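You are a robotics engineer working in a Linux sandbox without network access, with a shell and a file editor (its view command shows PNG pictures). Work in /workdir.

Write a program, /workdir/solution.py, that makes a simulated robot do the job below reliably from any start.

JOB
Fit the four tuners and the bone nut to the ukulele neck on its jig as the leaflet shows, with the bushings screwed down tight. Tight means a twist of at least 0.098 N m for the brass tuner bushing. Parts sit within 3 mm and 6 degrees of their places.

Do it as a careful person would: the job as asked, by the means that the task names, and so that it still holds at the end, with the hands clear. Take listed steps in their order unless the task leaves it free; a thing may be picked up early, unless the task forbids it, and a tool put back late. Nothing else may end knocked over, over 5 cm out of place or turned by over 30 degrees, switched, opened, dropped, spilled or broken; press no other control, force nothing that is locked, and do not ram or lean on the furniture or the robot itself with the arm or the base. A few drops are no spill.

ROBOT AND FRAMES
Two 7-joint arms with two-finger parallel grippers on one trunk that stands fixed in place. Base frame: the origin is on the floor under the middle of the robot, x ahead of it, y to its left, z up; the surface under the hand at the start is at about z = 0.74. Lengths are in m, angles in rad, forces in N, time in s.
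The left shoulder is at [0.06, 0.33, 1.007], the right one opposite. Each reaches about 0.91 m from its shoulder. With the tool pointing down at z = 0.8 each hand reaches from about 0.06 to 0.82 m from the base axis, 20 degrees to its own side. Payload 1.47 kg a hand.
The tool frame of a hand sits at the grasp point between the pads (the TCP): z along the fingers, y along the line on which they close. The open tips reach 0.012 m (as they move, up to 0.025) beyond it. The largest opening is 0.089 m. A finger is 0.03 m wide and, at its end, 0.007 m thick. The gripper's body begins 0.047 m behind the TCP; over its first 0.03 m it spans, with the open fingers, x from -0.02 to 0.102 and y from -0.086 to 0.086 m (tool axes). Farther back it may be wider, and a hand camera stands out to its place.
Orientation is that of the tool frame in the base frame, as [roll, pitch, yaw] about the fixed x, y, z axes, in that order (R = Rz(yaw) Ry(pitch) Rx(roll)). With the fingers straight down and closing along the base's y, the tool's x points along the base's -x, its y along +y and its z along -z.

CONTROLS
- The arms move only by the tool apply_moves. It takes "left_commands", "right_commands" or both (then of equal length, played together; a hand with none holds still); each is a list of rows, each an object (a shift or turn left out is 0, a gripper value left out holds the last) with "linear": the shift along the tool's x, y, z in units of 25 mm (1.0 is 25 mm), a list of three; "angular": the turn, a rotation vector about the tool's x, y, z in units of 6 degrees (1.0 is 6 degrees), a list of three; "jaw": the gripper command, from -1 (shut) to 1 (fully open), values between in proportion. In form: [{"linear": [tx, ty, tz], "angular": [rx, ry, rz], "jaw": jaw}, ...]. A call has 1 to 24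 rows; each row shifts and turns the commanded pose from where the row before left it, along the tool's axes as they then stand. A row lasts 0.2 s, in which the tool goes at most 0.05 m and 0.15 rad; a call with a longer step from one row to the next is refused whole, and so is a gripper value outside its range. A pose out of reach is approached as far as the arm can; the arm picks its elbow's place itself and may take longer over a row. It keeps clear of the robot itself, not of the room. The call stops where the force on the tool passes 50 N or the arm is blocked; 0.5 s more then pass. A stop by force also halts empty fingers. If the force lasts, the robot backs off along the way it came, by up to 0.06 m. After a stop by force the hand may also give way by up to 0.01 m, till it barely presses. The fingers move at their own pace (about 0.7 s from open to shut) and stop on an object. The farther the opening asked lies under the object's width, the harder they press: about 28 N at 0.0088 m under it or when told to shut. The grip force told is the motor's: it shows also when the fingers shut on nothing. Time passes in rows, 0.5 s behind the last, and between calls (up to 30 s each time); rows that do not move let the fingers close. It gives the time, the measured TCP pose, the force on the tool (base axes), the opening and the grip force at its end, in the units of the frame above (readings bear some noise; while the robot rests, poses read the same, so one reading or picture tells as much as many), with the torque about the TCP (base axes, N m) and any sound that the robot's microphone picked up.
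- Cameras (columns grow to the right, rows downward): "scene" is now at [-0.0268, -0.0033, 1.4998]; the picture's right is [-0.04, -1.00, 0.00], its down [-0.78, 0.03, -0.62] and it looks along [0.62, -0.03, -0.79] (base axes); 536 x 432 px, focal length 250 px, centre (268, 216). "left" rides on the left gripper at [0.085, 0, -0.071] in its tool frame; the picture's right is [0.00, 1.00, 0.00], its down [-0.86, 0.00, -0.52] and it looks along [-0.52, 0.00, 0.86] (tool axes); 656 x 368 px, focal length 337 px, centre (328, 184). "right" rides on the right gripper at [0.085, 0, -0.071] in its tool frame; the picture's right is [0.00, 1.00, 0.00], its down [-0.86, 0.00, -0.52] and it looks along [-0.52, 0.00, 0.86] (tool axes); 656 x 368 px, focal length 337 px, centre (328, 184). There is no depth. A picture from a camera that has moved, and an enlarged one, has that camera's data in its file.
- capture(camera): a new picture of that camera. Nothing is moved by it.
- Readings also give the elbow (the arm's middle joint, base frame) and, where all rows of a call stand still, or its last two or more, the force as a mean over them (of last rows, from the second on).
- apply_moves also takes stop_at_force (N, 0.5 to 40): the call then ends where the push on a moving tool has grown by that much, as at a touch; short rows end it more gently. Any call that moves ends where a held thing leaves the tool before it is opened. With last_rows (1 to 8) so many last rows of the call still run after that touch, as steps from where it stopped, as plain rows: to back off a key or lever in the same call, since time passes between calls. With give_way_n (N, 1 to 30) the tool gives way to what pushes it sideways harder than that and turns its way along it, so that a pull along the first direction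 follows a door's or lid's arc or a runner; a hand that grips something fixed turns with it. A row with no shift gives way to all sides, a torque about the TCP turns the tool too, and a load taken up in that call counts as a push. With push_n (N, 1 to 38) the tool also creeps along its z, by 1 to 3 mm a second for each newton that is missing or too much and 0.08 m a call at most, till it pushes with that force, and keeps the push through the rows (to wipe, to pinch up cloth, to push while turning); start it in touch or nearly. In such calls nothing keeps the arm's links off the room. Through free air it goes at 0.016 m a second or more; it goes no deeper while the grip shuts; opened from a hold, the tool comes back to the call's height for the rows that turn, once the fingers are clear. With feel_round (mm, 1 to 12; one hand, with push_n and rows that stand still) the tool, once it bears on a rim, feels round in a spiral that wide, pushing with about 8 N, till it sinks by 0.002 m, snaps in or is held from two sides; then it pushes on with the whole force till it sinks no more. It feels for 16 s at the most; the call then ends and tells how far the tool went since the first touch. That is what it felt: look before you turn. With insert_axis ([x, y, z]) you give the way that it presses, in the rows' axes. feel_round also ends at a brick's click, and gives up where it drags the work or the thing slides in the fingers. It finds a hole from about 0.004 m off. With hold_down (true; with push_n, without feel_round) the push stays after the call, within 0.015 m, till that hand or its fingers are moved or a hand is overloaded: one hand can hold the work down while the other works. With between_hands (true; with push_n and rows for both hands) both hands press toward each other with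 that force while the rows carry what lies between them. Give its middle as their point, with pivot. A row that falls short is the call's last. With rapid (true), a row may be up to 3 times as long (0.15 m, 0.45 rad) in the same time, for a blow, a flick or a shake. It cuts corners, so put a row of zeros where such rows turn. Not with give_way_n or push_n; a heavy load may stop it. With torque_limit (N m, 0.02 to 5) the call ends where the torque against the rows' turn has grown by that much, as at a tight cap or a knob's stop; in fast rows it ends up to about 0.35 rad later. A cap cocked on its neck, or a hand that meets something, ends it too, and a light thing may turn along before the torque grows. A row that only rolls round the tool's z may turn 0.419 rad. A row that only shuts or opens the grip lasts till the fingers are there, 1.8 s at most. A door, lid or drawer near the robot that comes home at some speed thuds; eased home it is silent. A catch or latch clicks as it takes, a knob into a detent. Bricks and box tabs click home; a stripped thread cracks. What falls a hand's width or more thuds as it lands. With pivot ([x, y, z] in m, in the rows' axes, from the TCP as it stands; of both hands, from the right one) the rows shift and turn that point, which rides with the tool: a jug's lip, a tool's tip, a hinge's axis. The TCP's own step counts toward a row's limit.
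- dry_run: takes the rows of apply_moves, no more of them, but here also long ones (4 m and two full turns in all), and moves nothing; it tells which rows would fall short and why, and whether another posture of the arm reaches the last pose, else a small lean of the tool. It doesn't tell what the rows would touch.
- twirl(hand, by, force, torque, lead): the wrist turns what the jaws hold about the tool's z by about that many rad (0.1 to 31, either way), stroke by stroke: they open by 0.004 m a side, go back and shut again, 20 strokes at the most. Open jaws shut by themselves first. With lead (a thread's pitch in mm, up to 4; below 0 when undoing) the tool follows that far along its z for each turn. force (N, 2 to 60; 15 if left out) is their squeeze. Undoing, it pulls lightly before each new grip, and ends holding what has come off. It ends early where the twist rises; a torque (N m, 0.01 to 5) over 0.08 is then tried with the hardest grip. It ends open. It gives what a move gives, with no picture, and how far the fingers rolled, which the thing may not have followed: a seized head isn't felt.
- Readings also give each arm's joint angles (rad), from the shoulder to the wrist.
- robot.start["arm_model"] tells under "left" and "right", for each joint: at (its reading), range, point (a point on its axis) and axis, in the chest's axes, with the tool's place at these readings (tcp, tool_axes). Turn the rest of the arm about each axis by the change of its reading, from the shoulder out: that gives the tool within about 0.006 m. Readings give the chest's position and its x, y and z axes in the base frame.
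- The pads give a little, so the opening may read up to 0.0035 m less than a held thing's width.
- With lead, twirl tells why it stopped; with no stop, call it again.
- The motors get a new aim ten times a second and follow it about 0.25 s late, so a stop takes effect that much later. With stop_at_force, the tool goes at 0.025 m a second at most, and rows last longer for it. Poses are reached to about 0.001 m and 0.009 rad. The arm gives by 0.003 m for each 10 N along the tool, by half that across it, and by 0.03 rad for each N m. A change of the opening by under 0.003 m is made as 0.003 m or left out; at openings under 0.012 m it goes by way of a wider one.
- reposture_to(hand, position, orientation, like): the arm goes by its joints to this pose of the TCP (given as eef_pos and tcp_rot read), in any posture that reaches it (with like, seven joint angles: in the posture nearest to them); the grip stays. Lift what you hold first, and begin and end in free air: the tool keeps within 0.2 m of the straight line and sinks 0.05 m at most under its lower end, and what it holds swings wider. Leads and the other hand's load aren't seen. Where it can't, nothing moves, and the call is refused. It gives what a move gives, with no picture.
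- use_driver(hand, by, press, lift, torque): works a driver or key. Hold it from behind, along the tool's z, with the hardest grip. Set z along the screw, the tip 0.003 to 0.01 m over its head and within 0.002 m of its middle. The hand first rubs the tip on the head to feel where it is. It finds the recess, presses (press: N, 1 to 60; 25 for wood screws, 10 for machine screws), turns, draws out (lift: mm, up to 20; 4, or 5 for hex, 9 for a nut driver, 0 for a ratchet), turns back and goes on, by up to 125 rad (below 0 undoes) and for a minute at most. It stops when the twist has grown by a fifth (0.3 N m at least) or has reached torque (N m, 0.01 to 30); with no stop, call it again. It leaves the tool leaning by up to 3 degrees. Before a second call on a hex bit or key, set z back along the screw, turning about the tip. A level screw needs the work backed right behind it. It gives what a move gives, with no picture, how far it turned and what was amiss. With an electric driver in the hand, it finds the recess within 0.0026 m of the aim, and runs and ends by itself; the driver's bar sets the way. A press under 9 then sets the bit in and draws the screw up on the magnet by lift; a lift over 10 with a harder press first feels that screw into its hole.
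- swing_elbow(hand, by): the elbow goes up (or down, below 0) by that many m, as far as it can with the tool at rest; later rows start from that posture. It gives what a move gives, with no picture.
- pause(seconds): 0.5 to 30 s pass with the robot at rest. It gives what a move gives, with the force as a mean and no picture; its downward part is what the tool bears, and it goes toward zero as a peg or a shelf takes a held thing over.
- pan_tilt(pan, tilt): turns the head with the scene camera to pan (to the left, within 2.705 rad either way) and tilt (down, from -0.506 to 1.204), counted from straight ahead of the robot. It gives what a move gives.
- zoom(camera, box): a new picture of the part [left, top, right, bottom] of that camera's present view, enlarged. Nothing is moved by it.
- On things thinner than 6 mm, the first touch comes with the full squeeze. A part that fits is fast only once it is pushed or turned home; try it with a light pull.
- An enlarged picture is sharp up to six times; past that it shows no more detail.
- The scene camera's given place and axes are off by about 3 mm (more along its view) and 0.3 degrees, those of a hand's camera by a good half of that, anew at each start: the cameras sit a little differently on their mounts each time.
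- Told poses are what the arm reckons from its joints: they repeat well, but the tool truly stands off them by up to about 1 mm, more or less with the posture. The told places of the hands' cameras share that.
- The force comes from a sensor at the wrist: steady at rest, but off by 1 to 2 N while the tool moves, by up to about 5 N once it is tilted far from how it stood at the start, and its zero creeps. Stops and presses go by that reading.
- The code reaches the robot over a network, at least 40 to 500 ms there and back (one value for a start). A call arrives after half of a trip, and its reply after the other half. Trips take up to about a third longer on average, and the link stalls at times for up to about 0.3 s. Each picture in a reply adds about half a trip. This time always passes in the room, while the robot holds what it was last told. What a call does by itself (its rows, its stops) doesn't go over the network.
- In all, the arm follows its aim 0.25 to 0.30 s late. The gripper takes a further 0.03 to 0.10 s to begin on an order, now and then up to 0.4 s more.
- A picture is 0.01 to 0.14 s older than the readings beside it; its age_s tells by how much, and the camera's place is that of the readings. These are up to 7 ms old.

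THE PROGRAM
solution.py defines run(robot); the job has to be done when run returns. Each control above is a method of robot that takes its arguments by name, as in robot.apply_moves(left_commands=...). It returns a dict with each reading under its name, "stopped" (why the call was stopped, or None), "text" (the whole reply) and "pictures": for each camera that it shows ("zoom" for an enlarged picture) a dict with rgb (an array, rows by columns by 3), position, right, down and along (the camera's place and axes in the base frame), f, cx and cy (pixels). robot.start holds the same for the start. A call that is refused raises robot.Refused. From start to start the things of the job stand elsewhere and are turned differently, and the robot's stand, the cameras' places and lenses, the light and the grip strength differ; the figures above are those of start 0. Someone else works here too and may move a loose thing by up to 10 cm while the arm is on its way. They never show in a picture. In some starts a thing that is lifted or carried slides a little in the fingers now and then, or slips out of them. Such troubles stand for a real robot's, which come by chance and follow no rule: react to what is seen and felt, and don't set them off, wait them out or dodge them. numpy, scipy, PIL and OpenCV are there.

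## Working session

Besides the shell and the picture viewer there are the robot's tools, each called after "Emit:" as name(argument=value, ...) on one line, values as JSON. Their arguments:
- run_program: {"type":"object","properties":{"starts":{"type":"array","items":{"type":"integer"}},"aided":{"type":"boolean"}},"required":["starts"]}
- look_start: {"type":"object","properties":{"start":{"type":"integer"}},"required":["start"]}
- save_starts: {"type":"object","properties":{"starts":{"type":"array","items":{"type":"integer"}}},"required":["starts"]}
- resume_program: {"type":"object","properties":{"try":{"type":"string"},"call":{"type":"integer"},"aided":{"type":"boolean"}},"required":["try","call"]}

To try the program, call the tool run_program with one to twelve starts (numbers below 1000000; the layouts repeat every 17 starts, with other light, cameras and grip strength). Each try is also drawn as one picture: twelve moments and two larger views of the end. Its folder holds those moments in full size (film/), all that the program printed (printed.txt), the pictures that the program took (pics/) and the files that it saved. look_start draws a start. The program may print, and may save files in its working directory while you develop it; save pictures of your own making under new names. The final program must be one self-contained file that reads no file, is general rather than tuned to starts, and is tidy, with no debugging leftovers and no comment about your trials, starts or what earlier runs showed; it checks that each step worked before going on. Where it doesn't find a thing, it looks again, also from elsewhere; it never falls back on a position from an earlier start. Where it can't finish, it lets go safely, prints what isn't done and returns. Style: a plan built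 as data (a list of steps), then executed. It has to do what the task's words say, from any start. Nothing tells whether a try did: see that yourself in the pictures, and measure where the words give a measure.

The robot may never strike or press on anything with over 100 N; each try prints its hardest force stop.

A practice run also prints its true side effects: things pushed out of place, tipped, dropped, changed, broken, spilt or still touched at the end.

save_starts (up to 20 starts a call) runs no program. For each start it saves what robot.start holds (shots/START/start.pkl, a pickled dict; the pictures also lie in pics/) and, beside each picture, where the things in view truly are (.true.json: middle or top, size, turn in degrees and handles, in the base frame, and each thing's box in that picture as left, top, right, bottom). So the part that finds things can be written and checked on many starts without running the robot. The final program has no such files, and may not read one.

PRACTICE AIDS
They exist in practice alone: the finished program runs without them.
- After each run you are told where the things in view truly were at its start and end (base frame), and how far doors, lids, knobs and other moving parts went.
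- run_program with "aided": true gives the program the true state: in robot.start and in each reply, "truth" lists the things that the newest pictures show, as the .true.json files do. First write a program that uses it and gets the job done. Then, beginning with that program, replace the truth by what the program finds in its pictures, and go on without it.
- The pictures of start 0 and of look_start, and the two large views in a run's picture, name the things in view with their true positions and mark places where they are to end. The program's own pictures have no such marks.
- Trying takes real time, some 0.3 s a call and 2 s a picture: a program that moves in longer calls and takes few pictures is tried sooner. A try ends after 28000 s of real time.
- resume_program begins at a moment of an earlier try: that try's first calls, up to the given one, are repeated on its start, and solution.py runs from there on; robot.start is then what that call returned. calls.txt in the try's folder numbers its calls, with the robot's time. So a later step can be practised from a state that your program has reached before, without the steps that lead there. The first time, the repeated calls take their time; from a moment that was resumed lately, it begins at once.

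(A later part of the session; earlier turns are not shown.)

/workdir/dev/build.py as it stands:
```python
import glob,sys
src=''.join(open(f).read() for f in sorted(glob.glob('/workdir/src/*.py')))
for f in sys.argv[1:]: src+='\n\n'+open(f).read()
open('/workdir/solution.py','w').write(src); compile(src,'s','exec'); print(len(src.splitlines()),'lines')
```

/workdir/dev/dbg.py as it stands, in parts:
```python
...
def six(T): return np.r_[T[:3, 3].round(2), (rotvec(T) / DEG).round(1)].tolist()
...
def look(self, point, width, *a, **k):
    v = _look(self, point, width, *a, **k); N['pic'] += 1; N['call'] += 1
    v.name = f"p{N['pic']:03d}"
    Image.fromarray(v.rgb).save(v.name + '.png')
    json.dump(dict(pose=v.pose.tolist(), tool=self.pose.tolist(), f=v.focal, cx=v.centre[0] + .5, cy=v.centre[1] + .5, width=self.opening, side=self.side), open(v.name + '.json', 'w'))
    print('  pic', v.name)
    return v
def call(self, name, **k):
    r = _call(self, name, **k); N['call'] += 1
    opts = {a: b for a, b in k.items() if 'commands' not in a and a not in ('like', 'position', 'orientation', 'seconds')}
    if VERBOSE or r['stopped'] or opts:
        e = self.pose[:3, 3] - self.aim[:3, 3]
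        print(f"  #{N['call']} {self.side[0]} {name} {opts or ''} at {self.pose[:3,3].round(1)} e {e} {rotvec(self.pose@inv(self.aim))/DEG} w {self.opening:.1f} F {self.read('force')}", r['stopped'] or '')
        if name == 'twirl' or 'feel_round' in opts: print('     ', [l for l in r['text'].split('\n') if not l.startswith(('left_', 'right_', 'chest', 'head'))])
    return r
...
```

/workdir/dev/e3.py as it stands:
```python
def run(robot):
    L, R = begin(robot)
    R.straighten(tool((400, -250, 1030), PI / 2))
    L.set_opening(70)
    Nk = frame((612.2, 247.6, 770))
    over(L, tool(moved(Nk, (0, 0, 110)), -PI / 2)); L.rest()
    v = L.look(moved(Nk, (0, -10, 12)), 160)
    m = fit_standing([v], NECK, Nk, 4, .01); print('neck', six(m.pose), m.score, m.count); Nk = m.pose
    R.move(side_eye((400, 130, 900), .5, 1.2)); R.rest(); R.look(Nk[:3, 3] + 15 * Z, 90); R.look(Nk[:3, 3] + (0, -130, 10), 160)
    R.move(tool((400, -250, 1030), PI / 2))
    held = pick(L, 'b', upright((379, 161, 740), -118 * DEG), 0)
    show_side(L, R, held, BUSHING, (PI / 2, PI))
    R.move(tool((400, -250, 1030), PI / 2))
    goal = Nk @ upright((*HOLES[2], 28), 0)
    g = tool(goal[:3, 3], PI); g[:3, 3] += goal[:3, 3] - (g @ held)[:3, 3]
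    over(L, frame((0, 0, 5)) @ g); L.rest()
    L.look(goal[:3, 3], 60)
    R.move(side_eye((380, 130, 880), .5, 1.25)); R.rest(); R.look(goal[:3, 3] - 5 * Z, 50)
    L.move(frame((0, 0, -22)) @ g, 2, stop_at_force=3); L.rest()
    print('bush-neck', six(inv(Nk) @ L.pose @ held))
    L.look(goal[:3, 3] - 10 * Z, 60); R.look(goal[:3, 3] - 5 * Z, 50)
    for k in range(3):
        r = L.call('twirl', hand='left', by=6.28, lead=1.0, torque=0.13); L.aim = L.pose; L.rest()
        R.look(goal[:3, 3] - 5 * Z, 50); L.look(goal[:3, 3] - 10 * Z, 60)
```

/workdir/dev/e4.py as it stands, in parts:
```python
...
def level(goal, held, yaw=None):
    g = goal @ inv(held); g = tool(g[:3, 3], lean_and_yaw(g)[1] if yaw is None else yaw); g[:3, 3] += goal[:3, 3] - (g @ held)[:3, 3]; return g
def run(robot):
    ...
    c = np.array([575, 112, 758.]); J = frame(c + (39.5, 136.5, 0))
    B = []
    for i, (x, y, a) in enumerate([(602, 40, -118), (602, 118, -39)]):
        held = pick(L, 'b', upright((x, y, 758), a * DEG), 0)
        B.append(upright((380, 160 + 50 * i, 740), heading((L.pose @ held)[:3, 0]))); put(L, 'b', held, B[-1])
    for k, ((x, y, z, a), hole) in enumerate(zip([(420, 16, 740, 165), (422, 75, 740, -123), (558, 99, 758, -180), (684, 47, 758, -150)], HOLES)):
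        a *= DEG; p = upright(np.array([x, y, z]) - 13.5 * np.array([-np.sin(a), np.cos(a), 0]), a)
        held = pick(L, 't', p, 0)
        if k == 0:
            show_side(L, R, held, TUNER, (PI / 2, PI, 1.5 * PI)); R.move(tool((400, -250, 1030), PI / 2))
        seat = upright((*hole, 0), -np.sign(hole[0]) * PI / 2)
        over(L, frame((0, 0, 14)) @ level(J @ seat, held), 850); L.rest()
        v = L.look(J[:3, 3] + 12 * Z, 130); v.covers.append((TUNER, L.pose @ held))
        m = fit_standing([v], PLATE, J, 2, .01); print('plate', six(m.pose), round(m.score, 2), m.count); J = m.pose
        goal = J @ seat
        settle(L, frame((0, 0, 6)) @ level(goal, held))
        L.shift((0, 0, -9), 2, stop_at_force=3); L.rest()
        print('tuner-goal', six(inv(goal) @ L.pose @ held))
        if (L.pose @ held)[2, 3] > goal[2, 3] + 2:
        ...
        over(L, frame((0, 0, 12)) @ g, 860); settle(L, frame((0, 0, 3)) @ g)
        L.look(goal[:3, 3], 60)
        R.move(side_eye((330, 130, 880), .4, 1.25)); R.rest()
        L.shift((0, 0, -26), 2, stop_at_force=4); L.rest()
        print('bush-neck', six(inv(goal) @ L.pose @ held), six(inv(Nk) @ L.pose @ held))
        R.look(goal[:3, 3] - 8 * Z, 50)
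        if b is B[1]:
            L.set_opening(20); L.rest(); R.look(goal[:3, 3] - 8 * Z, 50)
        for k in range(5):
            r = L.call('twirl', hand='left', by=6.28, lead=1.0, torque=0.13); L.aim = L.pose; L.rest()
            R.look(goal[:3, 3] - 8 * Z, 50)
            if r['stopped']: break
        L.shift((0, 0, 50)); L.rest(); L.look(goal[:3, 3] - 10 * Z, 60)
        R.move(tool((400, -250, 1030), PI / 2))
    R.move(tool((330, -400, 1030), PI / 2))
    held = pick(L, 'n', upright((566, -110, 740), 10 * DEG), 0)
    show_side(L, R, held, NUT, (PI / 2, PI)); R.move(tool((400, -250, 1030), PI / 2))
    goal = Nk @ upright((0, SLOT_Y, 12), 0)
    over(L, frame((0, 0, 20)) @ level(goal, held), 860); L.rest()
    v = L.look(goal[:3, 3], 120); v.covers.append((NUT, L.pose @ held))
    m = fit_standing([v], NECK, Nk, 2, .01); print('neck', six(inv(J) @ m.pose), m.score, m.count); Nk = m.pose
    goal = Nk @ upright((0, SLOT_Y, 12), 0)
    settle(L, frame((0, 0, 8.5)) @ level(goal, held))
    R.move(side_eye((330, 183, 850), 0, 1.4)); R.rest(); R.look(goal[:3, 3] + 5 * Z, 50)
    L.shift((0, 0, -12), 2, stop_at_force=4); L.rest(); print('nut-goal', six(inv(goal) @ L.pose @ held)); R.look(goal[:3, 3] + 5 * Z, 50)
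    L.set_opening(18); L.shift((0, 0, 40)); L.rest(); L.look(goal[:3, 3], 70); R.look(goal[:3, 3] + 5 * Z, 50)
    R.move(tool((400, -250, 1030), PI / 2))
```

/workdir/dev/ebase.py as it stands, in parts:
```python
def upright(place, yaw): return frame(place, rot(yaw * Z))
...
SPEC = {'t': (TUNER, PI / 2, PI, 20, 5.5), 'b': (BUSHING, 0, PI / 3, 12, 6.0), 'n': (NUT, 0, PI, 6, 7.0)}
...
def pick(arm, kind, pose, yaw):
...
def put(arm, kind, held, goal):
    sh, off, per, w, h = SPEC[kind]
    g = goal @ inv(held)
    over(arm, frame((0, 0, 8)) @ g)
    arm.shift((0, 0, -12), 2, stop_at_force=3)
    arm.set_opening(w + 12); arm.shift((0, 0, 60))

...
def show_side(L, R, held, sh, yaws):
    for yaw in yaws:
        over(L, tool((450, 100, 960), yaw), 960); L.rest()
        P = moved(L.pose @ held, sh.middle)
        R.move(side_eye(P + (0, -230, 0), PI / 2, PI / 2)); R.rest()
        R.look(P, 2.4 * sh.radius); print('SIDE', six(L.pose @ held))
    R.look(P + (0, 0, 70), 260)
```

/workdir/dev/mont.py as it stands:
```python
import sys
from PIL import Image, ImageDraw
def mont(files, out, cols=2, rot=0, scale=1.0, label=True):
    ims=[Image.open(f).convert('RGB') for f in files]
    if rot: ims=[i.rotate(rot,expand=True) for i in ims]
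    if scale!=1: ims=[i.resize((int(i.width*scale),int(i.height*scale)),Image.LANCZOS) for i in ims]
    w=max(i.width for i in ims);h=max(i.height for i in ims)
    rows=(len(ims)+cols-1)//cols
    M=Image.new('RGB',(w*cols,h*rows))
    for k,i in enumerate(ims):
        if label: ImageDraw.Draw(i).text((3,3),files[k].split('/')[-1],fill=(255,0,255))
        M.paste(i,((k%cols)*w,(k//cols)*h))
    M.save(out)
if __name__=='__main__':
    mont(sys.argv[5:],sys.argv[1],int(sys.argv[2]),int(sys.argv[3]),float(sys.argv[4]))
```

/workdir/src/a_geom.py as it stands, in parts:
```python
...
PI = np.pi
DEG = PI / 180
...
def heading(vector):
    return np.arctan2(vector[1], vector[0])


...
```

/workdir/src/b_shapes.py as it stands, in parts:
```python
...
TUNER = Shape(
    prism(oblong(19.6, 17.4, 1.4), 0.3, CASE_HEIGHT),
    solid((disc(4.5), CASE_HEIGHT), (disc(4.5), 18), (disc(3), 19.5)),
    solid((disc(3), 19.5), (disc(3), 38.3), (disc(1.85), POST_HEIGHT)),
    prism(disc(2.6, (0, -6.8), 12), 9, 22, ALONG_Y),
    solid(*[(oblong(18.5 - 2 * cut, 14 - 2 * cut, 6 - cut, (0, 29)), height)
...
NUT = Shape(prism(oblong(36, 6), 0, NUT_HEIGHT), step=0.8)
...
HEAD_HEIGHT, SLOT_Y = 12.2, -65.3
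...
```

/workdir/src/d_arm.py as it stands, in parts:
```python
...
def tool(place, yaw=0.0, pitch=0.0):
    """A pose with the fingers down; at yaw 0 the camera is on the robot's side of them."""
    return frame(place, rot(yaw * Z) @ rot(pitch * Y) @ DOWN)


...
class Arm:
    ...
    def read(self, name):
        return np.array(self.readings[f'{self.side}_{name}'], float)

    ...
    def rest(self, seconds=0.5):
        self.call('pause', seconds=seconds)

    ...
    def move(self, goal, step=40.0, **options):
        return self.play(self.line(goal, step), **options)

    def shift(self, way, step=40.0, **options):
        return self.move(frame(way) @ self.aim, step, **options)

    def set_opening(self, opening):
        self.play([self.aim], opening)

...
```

View /workdir/v/a.png

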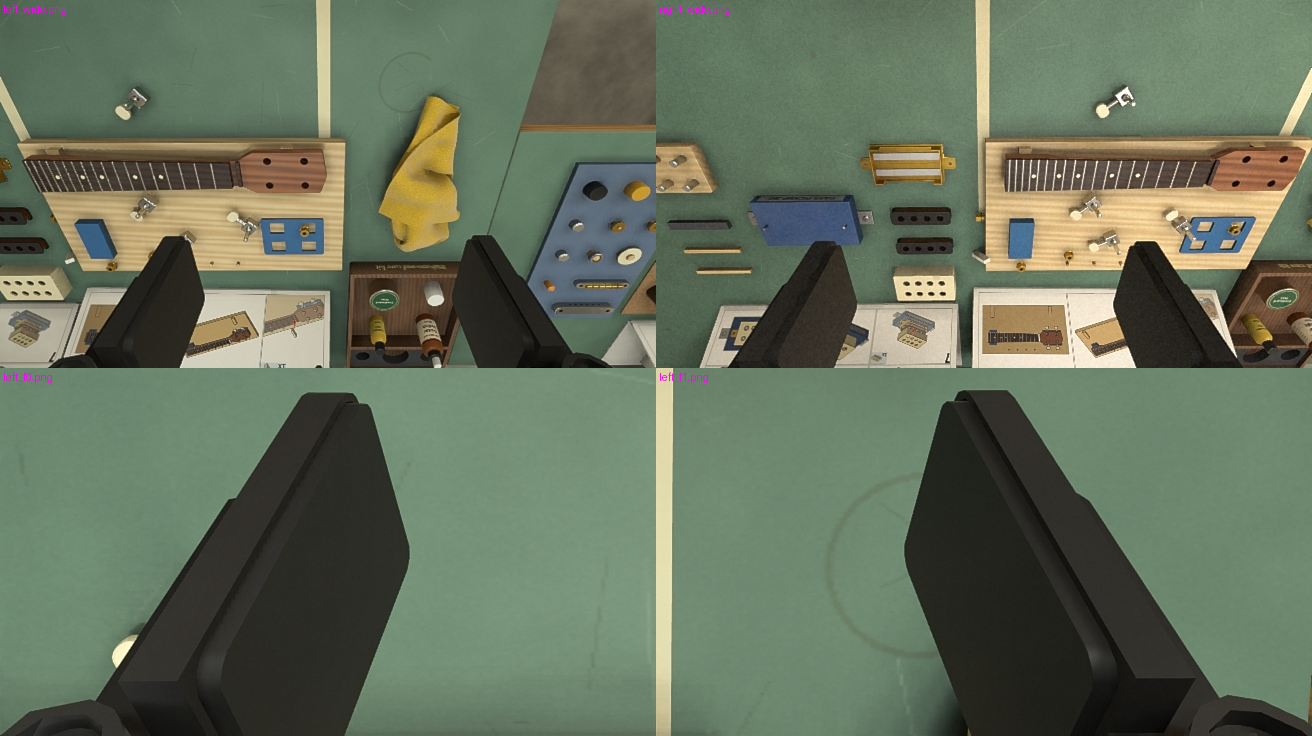

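```bash
cd /workdir && sed -n '/^def run/,$p' runs/008_start5/solution.py; cat runs/008_start5/left_f0.json; cat runs/008_start5/truth.json | head -c 2500; cat dev/m7.py; cat runs/012_start35/printed.txt | tail -60
```

```text
def run(robot):
    L, R = arms(robot)
    c = np.array(truth(robot,'tuner jig board')[0]['centre'])*1000
    seen={}
    def note(d):
        t=d.get('truth',[]); t=t['things'] if isinstance(t,dict) else t
        for x in t: seen[(x['name'],tuple(np.round(x['centre'],2)))]=x
    zoom=robot.zoom
    class W:
        def __getattr__(s,k): return getattr(robot,k)
        def zoom(s,**k):
            d=zoom(**k); note(d); return d
    L.robot=R.robot=W()
    for a in (L,R):
        a.posture(tool((420, a.sign*200, 1080), a.sign*0.0)); a.pause()
        a.shot((500,a.sign*230,760),1,f'{a.side}_wide')
    for a in (L,R):
        a.go(tool((340, a.sign*170, 960), a.sign*0.0, 0.45)); a.pause()
        T=a.pose
        for j,y in enumerate((-48,48)): a.shot((T@[0,y,0,1])[:3],2.6,f'{a.side}_f{j}')
        a.jaw(20); a.pause()
        a.shot((T@[0,0,12,1])[:3],2.6,f'{a.side}_f2')
        a.jaw(89)
        a.go(tool((380, a.sign*330, 1030), a.sign*0.5))
    for a in (L,R):
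        y=c[1]+a.sign*125
        for i,(dx,yaw) in enumerate(((-130,0),(110,np.pi))):
            a.go(eye((c[0]+dx,y,1115),yaw,0.26)); a.pause()
            for j,v in enumerate((-.34,0,.34)): a.shot((a.pose@CAMERA@[0,v*300,300,1])[:3],2.6,f'{a.side}_s{3*i+j}')
        a.go(tool((380, a.sign*330, 1030), a.sign*np.pi/2))
    json.dump(list(seen.values()),open('truth.json','w'))
{"position": [0.2948, 0.1706, 1.0603], "right": [-0.0009, 1.0, -0.003], "down": [0.9958, 0.0012, 0.091], "along": [0.091, -0.003, -0.9958], "f": 876.3, "cx": 729.6, "cy": -110.4, "age_s": 0.083, "tool": [[-0.8986998834597238, -0.00216825399391117, -0.43855879667850295, 339.9], [-0.0005326177744377423, 0.9999924370214007, -0.003852559967860881, 169.8], [0.43856383319624626, -0.0032287109838911735, -0.8986942414623548, 959.9], [0.0, 0.0, 0.0, 1.0]], "q": [0.398, -0.14, -0.007, 2.197, 0.171, 1.508, -2.796], "width": 88.8, "side": "left"}[{"name": "ukulele tuner", "centre": [0.632, 0.076, 0.778], "size": [0.02, 0.045, 0.04], "yaw": 139.0, "tilt": 0, "foot_top_z": [0.758, 0.798]}, {"name": "ukulele tuner", "centre": [0.465, -0.041, 0.76], "size": [0.02, 0.045, 0.04], "yaw": -141.0, "tilt": 0, "foot_top_z": [0.74, 0.78]}, {"name": "ukulele tuner", "centre": [0.609, -0.06, 0.778], "size": [0.02, 0.045, 0.04], "yaw": -136.0, "tilt": 0, "foot_top_z": [0.758, 0.798]}, {"name": "ukulele tuner", "centre": [0.672, -0.022, 0.778], "size": [0.02, 0.045, 0.04], "yaw": -150.0, "tilt": 0, "foot_top_z": [0.758, 0.798]}, {"name": "ukulele neck", "centre": [0.545, 0.013, 0.777], "size": [0.371, 0.059, 0.019], "yaw": -90.0, "tilt": 0, "foot_top_z": [0.768, 0.787]}, {"name": "white bone nut", "centre": [0.707, -0.205, 0.758], "size": [0.006, 0.036, 0.011], "yaw": -168.0, "tilt": 55, "foot_top_z": [0.74, 0.776]}, {"name":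 "brass tuner bushing", "centre": [0.651, 0.165, 0.764], "size": [0.015, 0.015, 0.012], "yaw": 13.0, "tilt": 0, "foot_top_z": [0.758, 0.769]}, {"name": "brass tuner bushing", "centre": [0.699, -0.07, 0.764], "size": [0.015, 0.015, 0.012], "yaw": 28.0, "tilt": 0, "foot_top_z": [0.758, 0.769]}, {"name": "brass tuner bushing", "centre": [0.722, -0.142, 0.764], "size": [0.015, 0.015, 0.012], "yaw": 163.0, "tilt": 0, "foot_top_z": [0.758, 0.769]}, {"name": "brass tuner bushing", "centre": [0.638, -0.205, 0.747], "size": [0.015, 0.015, 0.012], "yaw": -178.0, "tilt": 96, "foot_top_z": [0.736, 0.757]}, {"name": "brass baseplate", "centre": [0.55, -0.302, 0.747], "size": [0.129, 0.057, 0.014], "yaw": -90.0, "tilt": 0, "foot_top_z": [0.74, 0.754]}, {"name": "polishing cloth", "centre": [0.594, 0.33, 0.76], "corners": [[0.459, 0.322, 0.741], [0.673, 0.301, 0.771], [0.681, 0.373, 0.753], [0.472, 0.364, 0.741]], "top_z": 0.795, "own_corners": [[0.603, 0.29, 0.741], [0.668, 0.35, 0.741], [0.615, 0.271, 0.765], [0.472, 0.364, 0.741]], "lies_open": 0.22}, {"name": "wound coil", "centre": [0.635, -0.292, 0.746], "size": [0.088, 0.024, 0.013], "yaw": -90.0, "tilt": 0, "foot_top_z": [0.74, 0.753]}, {"name": "tuner jig board", "centre": [0.625, 0.012, 0.755], "size": [0.42, 0.225, 0.031], "yaw": -90.0, "tilt": 0, "foot_top_z": [0.74, 0.771]}, {"name": "wound coil", "centre": [0.693, -0.292, 0.746], "size": [0.088, 0.024, 0.013], "yaw": -90.0, "tilt": 0, "foot_top_z": [0.74, 0.753]}, {"name": "black tone knob", "centre": [0.588, 0.572, 0.756], "size": [0.025, 0.025, 0.015], "yaw": -90.0, "tilt": 0, "foot_top_z": from meas import *
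import pickle
M=pickle.load(open('dev/mounts.pkl','rb'))
def model(x):
    box=lambda w,l,c,z0,z1,r=0: loft([rrect(w,l,r,z,c) for z in (z0,z1)])
    ps=[box(x['bw'],x['bl'],(x['bx'],x['by']),-18,0),box(x['kw'],x['kl'],(x['kx'],x['ky']),0,x['kh']),wall(rrect(x['pw'],x['pl'],3,4),4,False)]
    ps+=[wall(rrect(x['qw'],x['ql'],0,4,(a,b)),4,True) for a in (-17.5,17.5) for b in (-23,23)]
    ps+=[loft([circ(x['gr'],z,12,(x['gx'],x['gy']-i*x['gd'])) for z in (0,x['gh'])]) for i in range(4)]
    return ps
x0=dict(bw=225,bl=420,bx=-39.5,by=-136.5,kw=70,kl=36,kx=0,ky=-294.5,kh=13,pw=68,pl=92,qw=19.5,ql=21.4,gr=2.7,gx=55.5,gy=-91.5,gd=42,gh=8)
for s,c in [(0,(575,12)),(10,(625,-38)),(4,(675,12)),(12,(625,62))]:
    V=[];x=dict(x0);sig={}
    for side in ('left','right'):
        for i in range(6):
            v=load(f'runs/008_start{s}/{side}_s{i}'); v['cam']=np.array(v['j']['tool'])@M[s,side]; v['key']=f'v{side}{i//3}'; V.append(v)
            for k in 'xyz': x[v['key']+k]=0; sig[v['key']+k]=.7
    x.update(ox=c[0]+39.5,oy=c[1]+136.5,oz=758,oc=0); sig.update(ox=3,oy=3,oz=.3,oc=.01)
    place=lambda x,v: np.linalg.inv(six(x,v['key'])@v['cam'])@six(x,'o')
    x=fit(V,model,place,x,sig,rads=(4,3,2,1.5),step=2)
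    sig.update({k:1.5 for k in x0}); x=fit(V,model,place,x,sig,rads=(3,2,1.5,1,.7,.6),step=1.5)
    pr({k:v for k,v in x.items() if k[0]!='v'}); print([round(v,1) for k,v in x.items() if k[0]=='v'])
show([V[i] for i in (2,3,4,8,9,10)],'v/a.png',3,.8)
  pic p034
  #259 l twirl {'hand': 'left', 'by': 6.28, 'lead': 1.0, 'torque': 0.13} at [596.9 225.8 814.6] e [-0.2  0.6 -1. ] [-0.28 -0.04 -0.52] w 19.4 F [-0.2 -0.2 -1. ] 
      ['clock: 511.2', 'fingers rolled: 6.283', 'strokes: 7']
  pic p035
  #262 l twirl {'hand': 'left', 'by': 6.28, 'lead': 1.0, 'torque': 0.13} at [596.6 225.6 813.1] e [-0.3 -0.2 -1.5] [ 0.89  0.29 -0.29] w 19.8 F [ 0.  0. -1.] 
      ['clock: 555.2', 'fingers rolled: 6.283', 'strokes: 5']
  pic p036
  #265 l twirl {'hand': 'left', 'by': 6.28, 'lead': 1.0, 'torque': 0.13} at [597.  224.  811.4] e [ 0.4 -1.6 -1.7] [ 0.71 -0.14 -0.57] w 19.4 F [ 0.2 -0.3 -0.7] 
      ['clock: 610.8', 'fingers rolled: 6.283', 'strokes: 7']
  pic p037
  #268 l twirl {'hand': 'left', 'by': 6.28, 'lead': 1.0, 'torque': 0.13} at [597.3 224.3 810.6] e [ 0.3  0.3 -0.8] [ 0.1  -0.06 -0.34] w 19.4 F [ 0.2 -0.1 -1. ] 
      ['clock: 655.2', 'fingers rolled: 6.283', 'strokes: 5']
  pic p038
  pic p039
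  pic p040
pre b [380.28, 210.22, 740.0, -0.0, 0.0, -39.9] vs [380.0, 210.0, 740.0, 0.0, 0.0, -39.5] 0.86 238
  #283 l apply_moves {'stop_at_force': 8} at [380.1 210.7 770.8] e [-0.18  0.48 -0.19] [ 0.13 -0.08  0.11] w 24.3 F [ 0.3 -0.1 -1. ] 
  pic p041
held [0.0, -0.69, 30.8, 90.1, -155.7, -0.2] [-0.34, -0.03, 30.82, 89.6, -155.3, -1.0] 0.86 204
settle [[0.23, -0.54], [0.23, -0.54], [0.13, 0.66], [0.03, -0.34]]
  pic p042
  #304 l apply_moves {'stop_at_force': 4} at [596.9 271.4 813.8] e [-0.62  0.15  7.99] [ 0.32 -0.17  0.12] w 12.2 F [ 0.4 -0.2 -0.9] stopped in row 12 (left hand): the force on the tool changed by as much as was asked; the commanded pose now lies on the row's line, as far along as the tool got
bush-neck [-0.1, -0.14, -15.01, -0.7, -0.9, 120.3] [-17.6, 22.86, 12.99, -0.7, -0.9, 120.3]
  pic p043
  pic p044
  #310 l twirl {'hand': 'left', 'by': 6.28, 'lead': 1.0, 'torque': 0.13} at [596.8 270.9 812.2] e [-0.1 -0.5 -1.6] [ 0.17 -0.23  1.2 ] w 19.4 F [ 0.2 -0.1 -0.9] 
      ['clock: 758.6', 'fingers rolled: 6.283', 'strokes: 4']
  pic p045
  #313 l twirl {'hand': 'left', 'by': 6.28, 'lead': 1.0, 'torque': 0.13} at [596.  271.5 811. ] e [-0.8  0.6 -1.2] [-0.01  0.23  3.5 ] w 19.8 F [ 0.5 -0.3 -1. ] 
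      ['clock: 795.0', 'fingers rolled: 6.283', 'strokes: 4']
  pic p046
  #316 l twirl {'hand': 'left', 'by': 6.28, 'lead': 1.0, 'torque': 0.13} at [596.4 271.7 811. ] e [0.4 0.2 0. ] [ 0.66  0.34 -0.34] w 19.8 F [ 0.5 -0.4 -0.8] 
      ['clock: 828.1', 'fingers rolled: 6.283', 'strokes: 4']
  pic p047
  #319 l twirl {'hand': 'left', 'by': 6.28, 'lead': 1.0, 'torque': 0.13} at [597.1 271.  809.8] e [ 0.7 -0.7 -1.2] [-0.27 -0.25  0.34] w 19.8 F [ 0.3 -0.2 -1. ] 
      ['clock: 861.1', 'fingers rolled: 6.283', 'strokes: 4']
  pic p048
  #322 l twirl {'hand': 'left', 'by': 6.28, 'lead': 1.0, 'torque': 0.13} at [596.3 270.6 808.9] e [-0.8 -0.4 -0.9] [ 0.21  0.36 -3.61] w 19.8 F [ 0.5 -0.4 -1. ] 
      ['clock: 897.4', 'fingers rolled: 6.283', 'strokes: 4']
  pic p049
  pic p050
  pic p051
pre n [565.73, -109.06, 740.0, 0.0, 0.0, 9.5] vs [566.0, -110.0, 740.0, 0.0, 0.0, 10.0] 0.8 142
  #338 l apply_moves {'stop_at_force': 8} at [ 566.8 -109.8  782.1] e [ 1.07 -0.74 10.36] [ 0.22 -0.08  0.07] w 17.5 F [0.  0.2 0.1] stopped in row 4 (left hand): the force on the tool changed by as much as was asked; the commanded pose now lies on the row's line, as far along as the tool got
  pic p052
held [1.0, 0.86, 42.1, 0.1, -179.9, -0.3] [-1.22, 1.29, 42.1, -0.8, -179.6, -1.1] 0.41 66
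  pic p053
SIDE [448.7, 101.3, 918.1, -1.0, -0.1, 90.3]
  pic p054
SIDE [448.57, 99.37, 917.81, 0.7, 0.8, -179.8]
  pic p055
  pic p056
neck [0.62, 0.2, 12.0, 0.3, 0.2, 0.2] 0.5598540084667221 569
settle [[0.04, -0.06]]
  pic p057
  #372 l apply_moves {'stop_at_force': 4} at [612.8 181.6 819.5] e [-0.14  0.16 -0.85] [-0.03  0.29 -0.12] w 0.0 F [ 0.3 -0.2 -1.2] 
nut-goal [-0.26, 0.02, -4.05, -1.0, 0.8, -0.1]
  pic p058
  pic p059
  pic p060
```

```bash
cd /workdir && python3 - <<'E'
s=open('dev/e4.py').read()
s=s.replace("""        if k == 0:
            show_side(L, R, held, TUNER, (PI / 2, PI, 1.5 * PI)); R.move(tool((400, -250, 1030), PI / 2))
""","")
s=s.replace("""        for k in range(5):
            r = L.call('twirl', hand='left', by=6.28, lead=1.0, torque=0.13); L.aim = L.pose; L.rest()
            R.look(goal[:3, 3] - 8 * Z, 50)
            if r['stopped']: break
""","""        for k in range(3):
            r = L.call('twirl', hand='left', by=31 if k < 1 else 12, lead=1.0, torque=0.15 if b is B[0] else 0.25); L.aim = L.pose
            print(r['text'][:60], {k: v for k, v in r.items() if not k.startswith(('left', 'right', 'chest', 'head', 'text', 'pict', 'truth'))}, r['left_torque']); L.rest()
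            R.look(goal[:3, 3] - 8 * Z, 50)
            if r['stopped']: break
""")
s=s.replace("""    held = pick(L, 'n', upright((566, -110, 740), 10 * DEG), 0)
    show_side(L, R, held, NUT, (PI / 2, PI)); R.move(tool((400, -250, 1030), PI / 2))
""","""    SPEC['e'] = (NUT, PI / 2, PI, 36, 3.0)
    held = pick(L, 'e', upright((566, -110, 740), 10 * DEG), PI / 2)
    st = upright((380, 160, 740), heading((L.pose @ held)[:3, 0])); put(L, 'e', held, st)
    held = pick(L, 'n', st, 0)
    show_side(L, R, held, NUT, (PI / 2, PI)); R.move(tool((400, -250, 1030), PI / 2))
""").replace("level(goal, held), 860); L.rest()\n    v = L.look(goal[:3, 3], 120)","level(goal, held), 860); L.rest()\n    v = L.look(goal[:3, 3], 120)")
s=s.replace("goal = Nk @ upright((0, SLOT_Y, 12), 0)","goal = Nk @ upright((0, SLOT_Y, 12), 0)")
s=s.replace("R.look(goal[:3, 3] + 5 * Z, 50)\n    L.set_opening(18)","R.look(goal[:3, 3] + 5 * Z, 50)\n    L.shift((0, 0, -4), 1, stop_at_force=12); L.rest(); print('nut-goal', six(inv(goal) @ L.pose @ held)); R.look(goal[:3, 3] + 5 * Z, 50)\n    L.set_opening(18)")
open('dev/e5.py','w').write(s)
E
python3 dev/build.py dev/dbg.py dev/ebase.py dev/e5.py
```

```text
673 lines
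```

Emit:
run_program(starts=[52], aided=true)

```text
start 52: the program ran to its end; ended at 697 s after 354 calls; force stops 0; side effects: none; picture: runs/013_start52/film.png
truly, at the start (base frame, m): ukulele tuner middle [0.422, 0.075, 0.76], turned -123.0 degrees; ukulele tuner middle [0.558, 0.098, 0.778], turned -180.0 degrees; ukulele tuner middle [0.42, 0.016, 0.76], turned 165.0 degrees; ukulele tuner middle [0.684, 0.046, 0.778], turned -150.0 degrees; ukulele neck middle [0.495, 0.112, 0.777], turned -90.0 degrees; white bone nut middle [0.566, -0.11, 0.745], turned 100.0 degrees; brass tuner bushing middle [0.656, -0.115, 0.746], turned -29.0 degrees; brass tuner bushing middle [0.703, -0.034, 0.746], turned -109.0 degrees; brass tuner bushing middle [0.602, 0.04, 0.764], turned -88.0 degrees; brass tuner bushing middle [0.602, 0.118, 0.764], turned -9.0 degrees; brass baseplate middle [0.5, -0.202, 0.747], turned -90.0 degrees; wound coil middle [0.585, -0.193, 0.746], turned -90.0 degrees; wound coil middle [0.643, -0.193, 0.746], turned -90.0 degrees; tuner jig board middle [0.575, 0.112, 0.755], turned -90.0 degrees; cream pickup cover middle [0.72, -0.198, 0.752], turned -90.0 degrees; polishing cloth middle [0.544, 0.43, 0.76], its own corners [[0.553, 0.39, 0.741], [0.618, 0.45, 0.741], [0.566, 0.371, 0.765], [0.422, 0.464, 0.741]], 22% lying open
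truly, at the end (base frame, m): ukulele tuner middle [0.645, 0.27, 0.778], turned -90.0 degrees; ukulele tuner middle [0.583, 0.224, 0.778], turned 90.0 degrees; ukulele tuner middle [0.645, 0.224, 0.778], turned -90.0 degrees; ukulele tuner middle [0.584, 0.271, 0.778], turned 86.0 degrees; ukulele neck middle [0.613, 0.112, 0.78], turned -91.0 degrees; white bone nut middle [0.566, -0.11, 0.745], turned 100.0 degrees; brass tuner bushing middle [0.656, -0.115, 0.746], turned -29.0 degrees; brass tuner bushing middle [0.703, -0.034, 0.746], turned -109.0 degrees; brass tuner bushing middle [0.388, 0.091, 0.747], turned 176.0 degrees; brass tuner bushing middle [0.597, 0.27, 0.785], turned 101.0 degrees; tuner jig board middle [0.575, 0.112, 0.755], turned -90.0 degrees; ukulele neck leaflet middle [0.85, 0.088, 0.873], turned -90.0 degrees; wax tin middle [0.74, 0.392, 0.76], turned -90.0 degrees; polishing cloth middle [0.544, 0.43, 0.76], its own corners [[0.553, 0.39, 0.741], [0.618, 0.45, 0.741], [0.566, 0.371, 0.765], [0.422, 0.464, 0.741]], 22% lying open; lemon oil middle [0.825, 0.387, 0.778], turned -90.0 degrees; brass baseplate middle [0.5, -0.202, 0.747], turned -90.0 degrees
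] e [ 0.1  0.2 -0.7] [ -1.42  -0.5  105.64] w 19.1 F [ 0.1  0.1 -0.2] the twist at the wrist rose to the torque asked for
      ['clock: 568.2', 'fingers rolled: 6.842', 'strokes: 6', 'stopped: the twist at the wrist rose to the torque asked for']
clock: 568.2
left_eef_pos: [0.5962, 0.2705, 0.8119]
left_tcp {'stopped': 'the twist at the wrist rose to the torque asked for', 'clock': 568.2, 'fingers rolled': 6.842, 'strokes': 6} [-0.02, -0.01, 0.01]
  pic p039
  pic p040
  pic p041
pre e [565.25, -109.87, 740.0, 0.1, 0.0, 9.6] vs [566.0, -110.0, 740.0, 0.0, 0.0, 10.0] 0.78 179
  #283 l apply_moves {'stop_at_force': 8} at [ 568.1 -110.4  779.6] e [ 2.85 -0.53 12.27] [ 0.2  -0.47  0.43] w 48.4 F [-0.7  0.4  1.5] stopped in row 4 (left hand): the force on the tool changed by as much as was asked; the commanded pose now lies on the row's line, as far along as the tool got
  #286 l apply_moves  at [ 567.3 -110.1  812.6] e [ -0.8   0.3 -17. ] [-0.2  0.5 -0.4] w 0.0 F [ 0.   0.4 -0.6] stopped in row 3 (left hand): the held thing left the tool; the commanded pose is now the measured one
  pic p042
held [-1.6, 1.48, 41.4, -127.3, 127.2, -0.0] [-2.03, 1.71, 41.4, -126.3, 128.1, 0.1] 0.13 125
  #292 l apply_moves {'stop_at_force': 3} at [382.3 157.9 777.3] e [ 0.16 -0.44 -0.1 ] [ 0.06 -0.07  0.11] w 0.0 F [0. 0. 0.] 
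  pic p043
pre n [379.06, 159.79, 740.0, -0.0, 0.0, 11.9] vs [380.0, 160.0, 740.0, 0.0, 0.0, 10.4] 0.05 142
  #302 l apply_moves {'stop_at_force': 8} at [379.  159.  772.7] e [-0.06 -0.79  0.96] [-0.05 -0.19 -0.09] w 18.0 F [ 0.   0.1 -0.3] 
  pic p044
held [-0.29, 0.67, 32.5, -0.1, -179.8, 0.1] [-2.13, 1.29, 32.5, 2.3, -179.5, -0.1] 0.17 46
  pic p045
SIDE [448.85, 101.23, 928.1, -0.4, 0.5, 88.6]
  pic p046
SIDE [448.1, 98.19, 928.11, -0.5, -0.0, 178.4]
  pic p047
  pic p048
neck [0.02, -0.04, 12.0, 0.4, 0.2, -0.6] 0.5754507637613048 549
settle [[-1.07, 1.0], [0.43, -0.1], [0.43, -0.1], [-0.47, -0.3]]
  pic p049
  #342 l apply_moves {'stop_at_force': 4} at [610.4 179.6 813.3] e [ 0.15 -1.32  2.53] [0.2  0.23 0.15] w 0.0 F [ 0.5 -0.1  0.2] stopped in row 7 (left hand): the force on the tool changed by as much as was asked; the commanded pose now lies on the row's line, as far along as the tool got
nut-goal [-0.66, -0.69, -0.87, -0.1, 0.8, 0.1]
  pic p050
  #345 l apply_moves {'stop_at_force': 12} at [610.6 179.5 813.3] e [ 0.2 -0.1  4. ] [-0. -0. -0.] w 0.0 F [-3.2  1.4  7.2] 
nut-goal [-0.19, -0.89, -0.96, -0.0, 0.7, 0.1]
  pic p051
  pic p052
  pic p053
```

```bash
cd /workdir && sed -n '/neck-goal/,/pre e/p' runs/013_start52/printed.txt | cut -c1-260; cd runs/013_start52; python3 ../../dev/mont.py ../../v/a.png 3 0 0.6 p03[0-9].png p04[0-2].png
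```

```text
neck-goal [0.12, -0.34, 11.59, 0.1, -0.2, 0.3]
  pic p025
neck [-0.0, -0.22, 12.0, 0.2, 0.0, 0.2] 0.6052853406768927 516
  pic p026
pre b [380.61, 159.66, 740.0, -0.0, -0.0, -117.3] vs [380.0, 160.0, 740.0, -0.0, -0.0, -117.8] 0.86 239
  #199 l apply_moves {'stop_at_force': 8} at [380.2 160.1 771.3] e [-0.41  0.44  0.31] [ 0.32  0.01 -0.1 ] w 23.5 F [0.4 0.1 0.1] 
  pic p027
held [-0.3, -0.53, 31.3, -155.6, 90.0, 0.3] [-0.3, -0.53, 31.3, -155.6, 90.0, 0.3] 0.0 0
settle [[-0.01, 0.09]]
  pic p028
  #215 l apply_moves {'stop_at_force': 4} at [595.7 223.  821.4] e [ 0.11 -0.49 15.23] [ 0.52 -0.09  0.1 ] w 0.0 F [-0.2  0.2  0.7] stopped in row 9 (left hand): the force on the tool changed by as much as was asked; the commanded pose now lies on the row's li
bush-neck [0.11, -0.32, -7.76, 0.5, 0.0, -30.0] [-17.39, -23.32, 20.24, 0.5, 0.0, -30.0]
  pic p029
  #218 l twirl {'hand': 'left', 'by': 31, 'lead': 1.0, 'torque': 0.15} at [596.2 222.1 818.7] e [ 0.5 -0.9 -2.7] [-0.17  0.06 56.78] w 12.8 F [ 0.4  0.  -0.2] it turns too hard, or the strokes slip, at about 0.07 N m
      ['clock: 343.8', 'fingers rolled: 4.765', 'strokes: 6', 'stopped: it turns too hard, or the strokes slip, at about 0.07 N m']
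clock: 343.8
left_eef_pos: [0.5962, 0.2221, 0.8187]
left_tcp {'stopped': 'it turns too hard, or the strokes slip, at about 0.07 N m', 'clock': 343.8, 'fingers rolled': 4.765, 'strokes': 6} [0.0, 0.05, 0.0]
  pic p030
  pic p031
  pic p032
pre b [380.91, 210.2, 740.0, -0.0, -0.0, -39.6] vs [380.0, 210.0, 740.0, 0.0, 0.0, -39.5] 0.85 239
  #233 l apply_moves {'stop_at_force': 8} at [380.5 211.3 771.4] e [-0.41  1.1   0.41] [ 0.13 -0.08 -0.07] w 24.4 F [ 0.5 -0.2 -0.1] 
  pic p033
held [0.17, -1.51, 31.2, 90.0, -155.8, -0.2] [0.44, -0.09, 31.22, 89.7, -155.3, -1.3] 0.85 203
settle [[-0.5, 0.1], [-0.5, 0.1], [0.7, -0.7], [-0.3, 0.2]]
  pic p034
  #255 l apply_moves {'stop_at_force': 4} at [595.9 269.6 814.4] e [1.02 0.2  8.26] [ 0.21 -0.   -0.11] w 12.1 F [0.6 0.3 0.3] stopped in row 12 (left hand): the force on the tool changed by as much as was asked; the commanded pose now lies on the row's line, 
bush-neck [0.15, -0.01, -14.64, -0.6, -1.1, 119.6] [-17.35, 22.99, 13.36, -0.6, -1.1, 119.6]
  pic p035
  pic p036
  #261 l twirl {'hand': 'left', 'by': 31, 'lead': 1.0, 'torque': 0.25} at [597.1 270.6 812.7] e [ 1.2  1.  -1.7] [ -0.46  -1.17 159.34] w 19.1 F [ 0.   0.2 -0.3] 
      ['clock: 467.9', 'fingers rolled: 19.199', 'strokes: 7']
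clock: 467.9
left_eef_pos: [0.5971, 0.2706, 0.8127]
left_tcp {'stopped': None, 'clock': 467.9, 'fingers rolled': 19.199, 'strokes': 7} [-0.03, -0.01, 0.01]
  pic p037
  #264 l twirl {'hand': 'left', 'by': 12, 'lead': 1.0, 'torque': 0.25} at [596.1 270.3 812.6] e [-1.  -0.3 -0.1] [-0.65 -0.82 32.09] w 19.1 F [ 0.2  0.1 -0.2] 
      ['clock: 516.2', 'fingers rolled: 12.008', 'strokes: 5']
clock: 516.2
left_eef_pos: [0.5961, 0.2703, 0.8126]
left_tcp {'stopped': None, 'clock': 516.2, 'fingers rolled': 12.008, 'strokes': 5} [-0.01, 0.01, 0.01]
  pic p038
  #267 l twirl {'hand': 'left', 'by': 12, 'lead': 1.0, 'torque': 0.25} at [596.2 270.5 811.9] e [ 0.1  0.2 -0.7] [ -1.42  -0.5  105.64] w 19.1 F [ 0.1  0.1 -0.2] the twist at the wrist rose to the torque asked for
      ['clock: 568.2', 'fingers rolled: 6.842', 'strokes: 6', 'stopped: the twist at the wrist rose to the torque asked for']
clock: 568.2
left_eef_pos: [0.5962, 0.2705, 0.8119]
left_tcp {'stopped': 'the twist at the wrist rose to the torque asked for', 'clock': 568.2, 'fingers rolled': 6.842, 'strokes': 6} [-0.02, -0.01, 0.01]
  pic p039
  pic p040
  pic p041
pre e [565.25, -109.87, 740.0, 0.1, 0.0, 9.6] vs [566.0, -110.0, 740.0, 0.0, 0.0, 10.0] 0.78 179
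```

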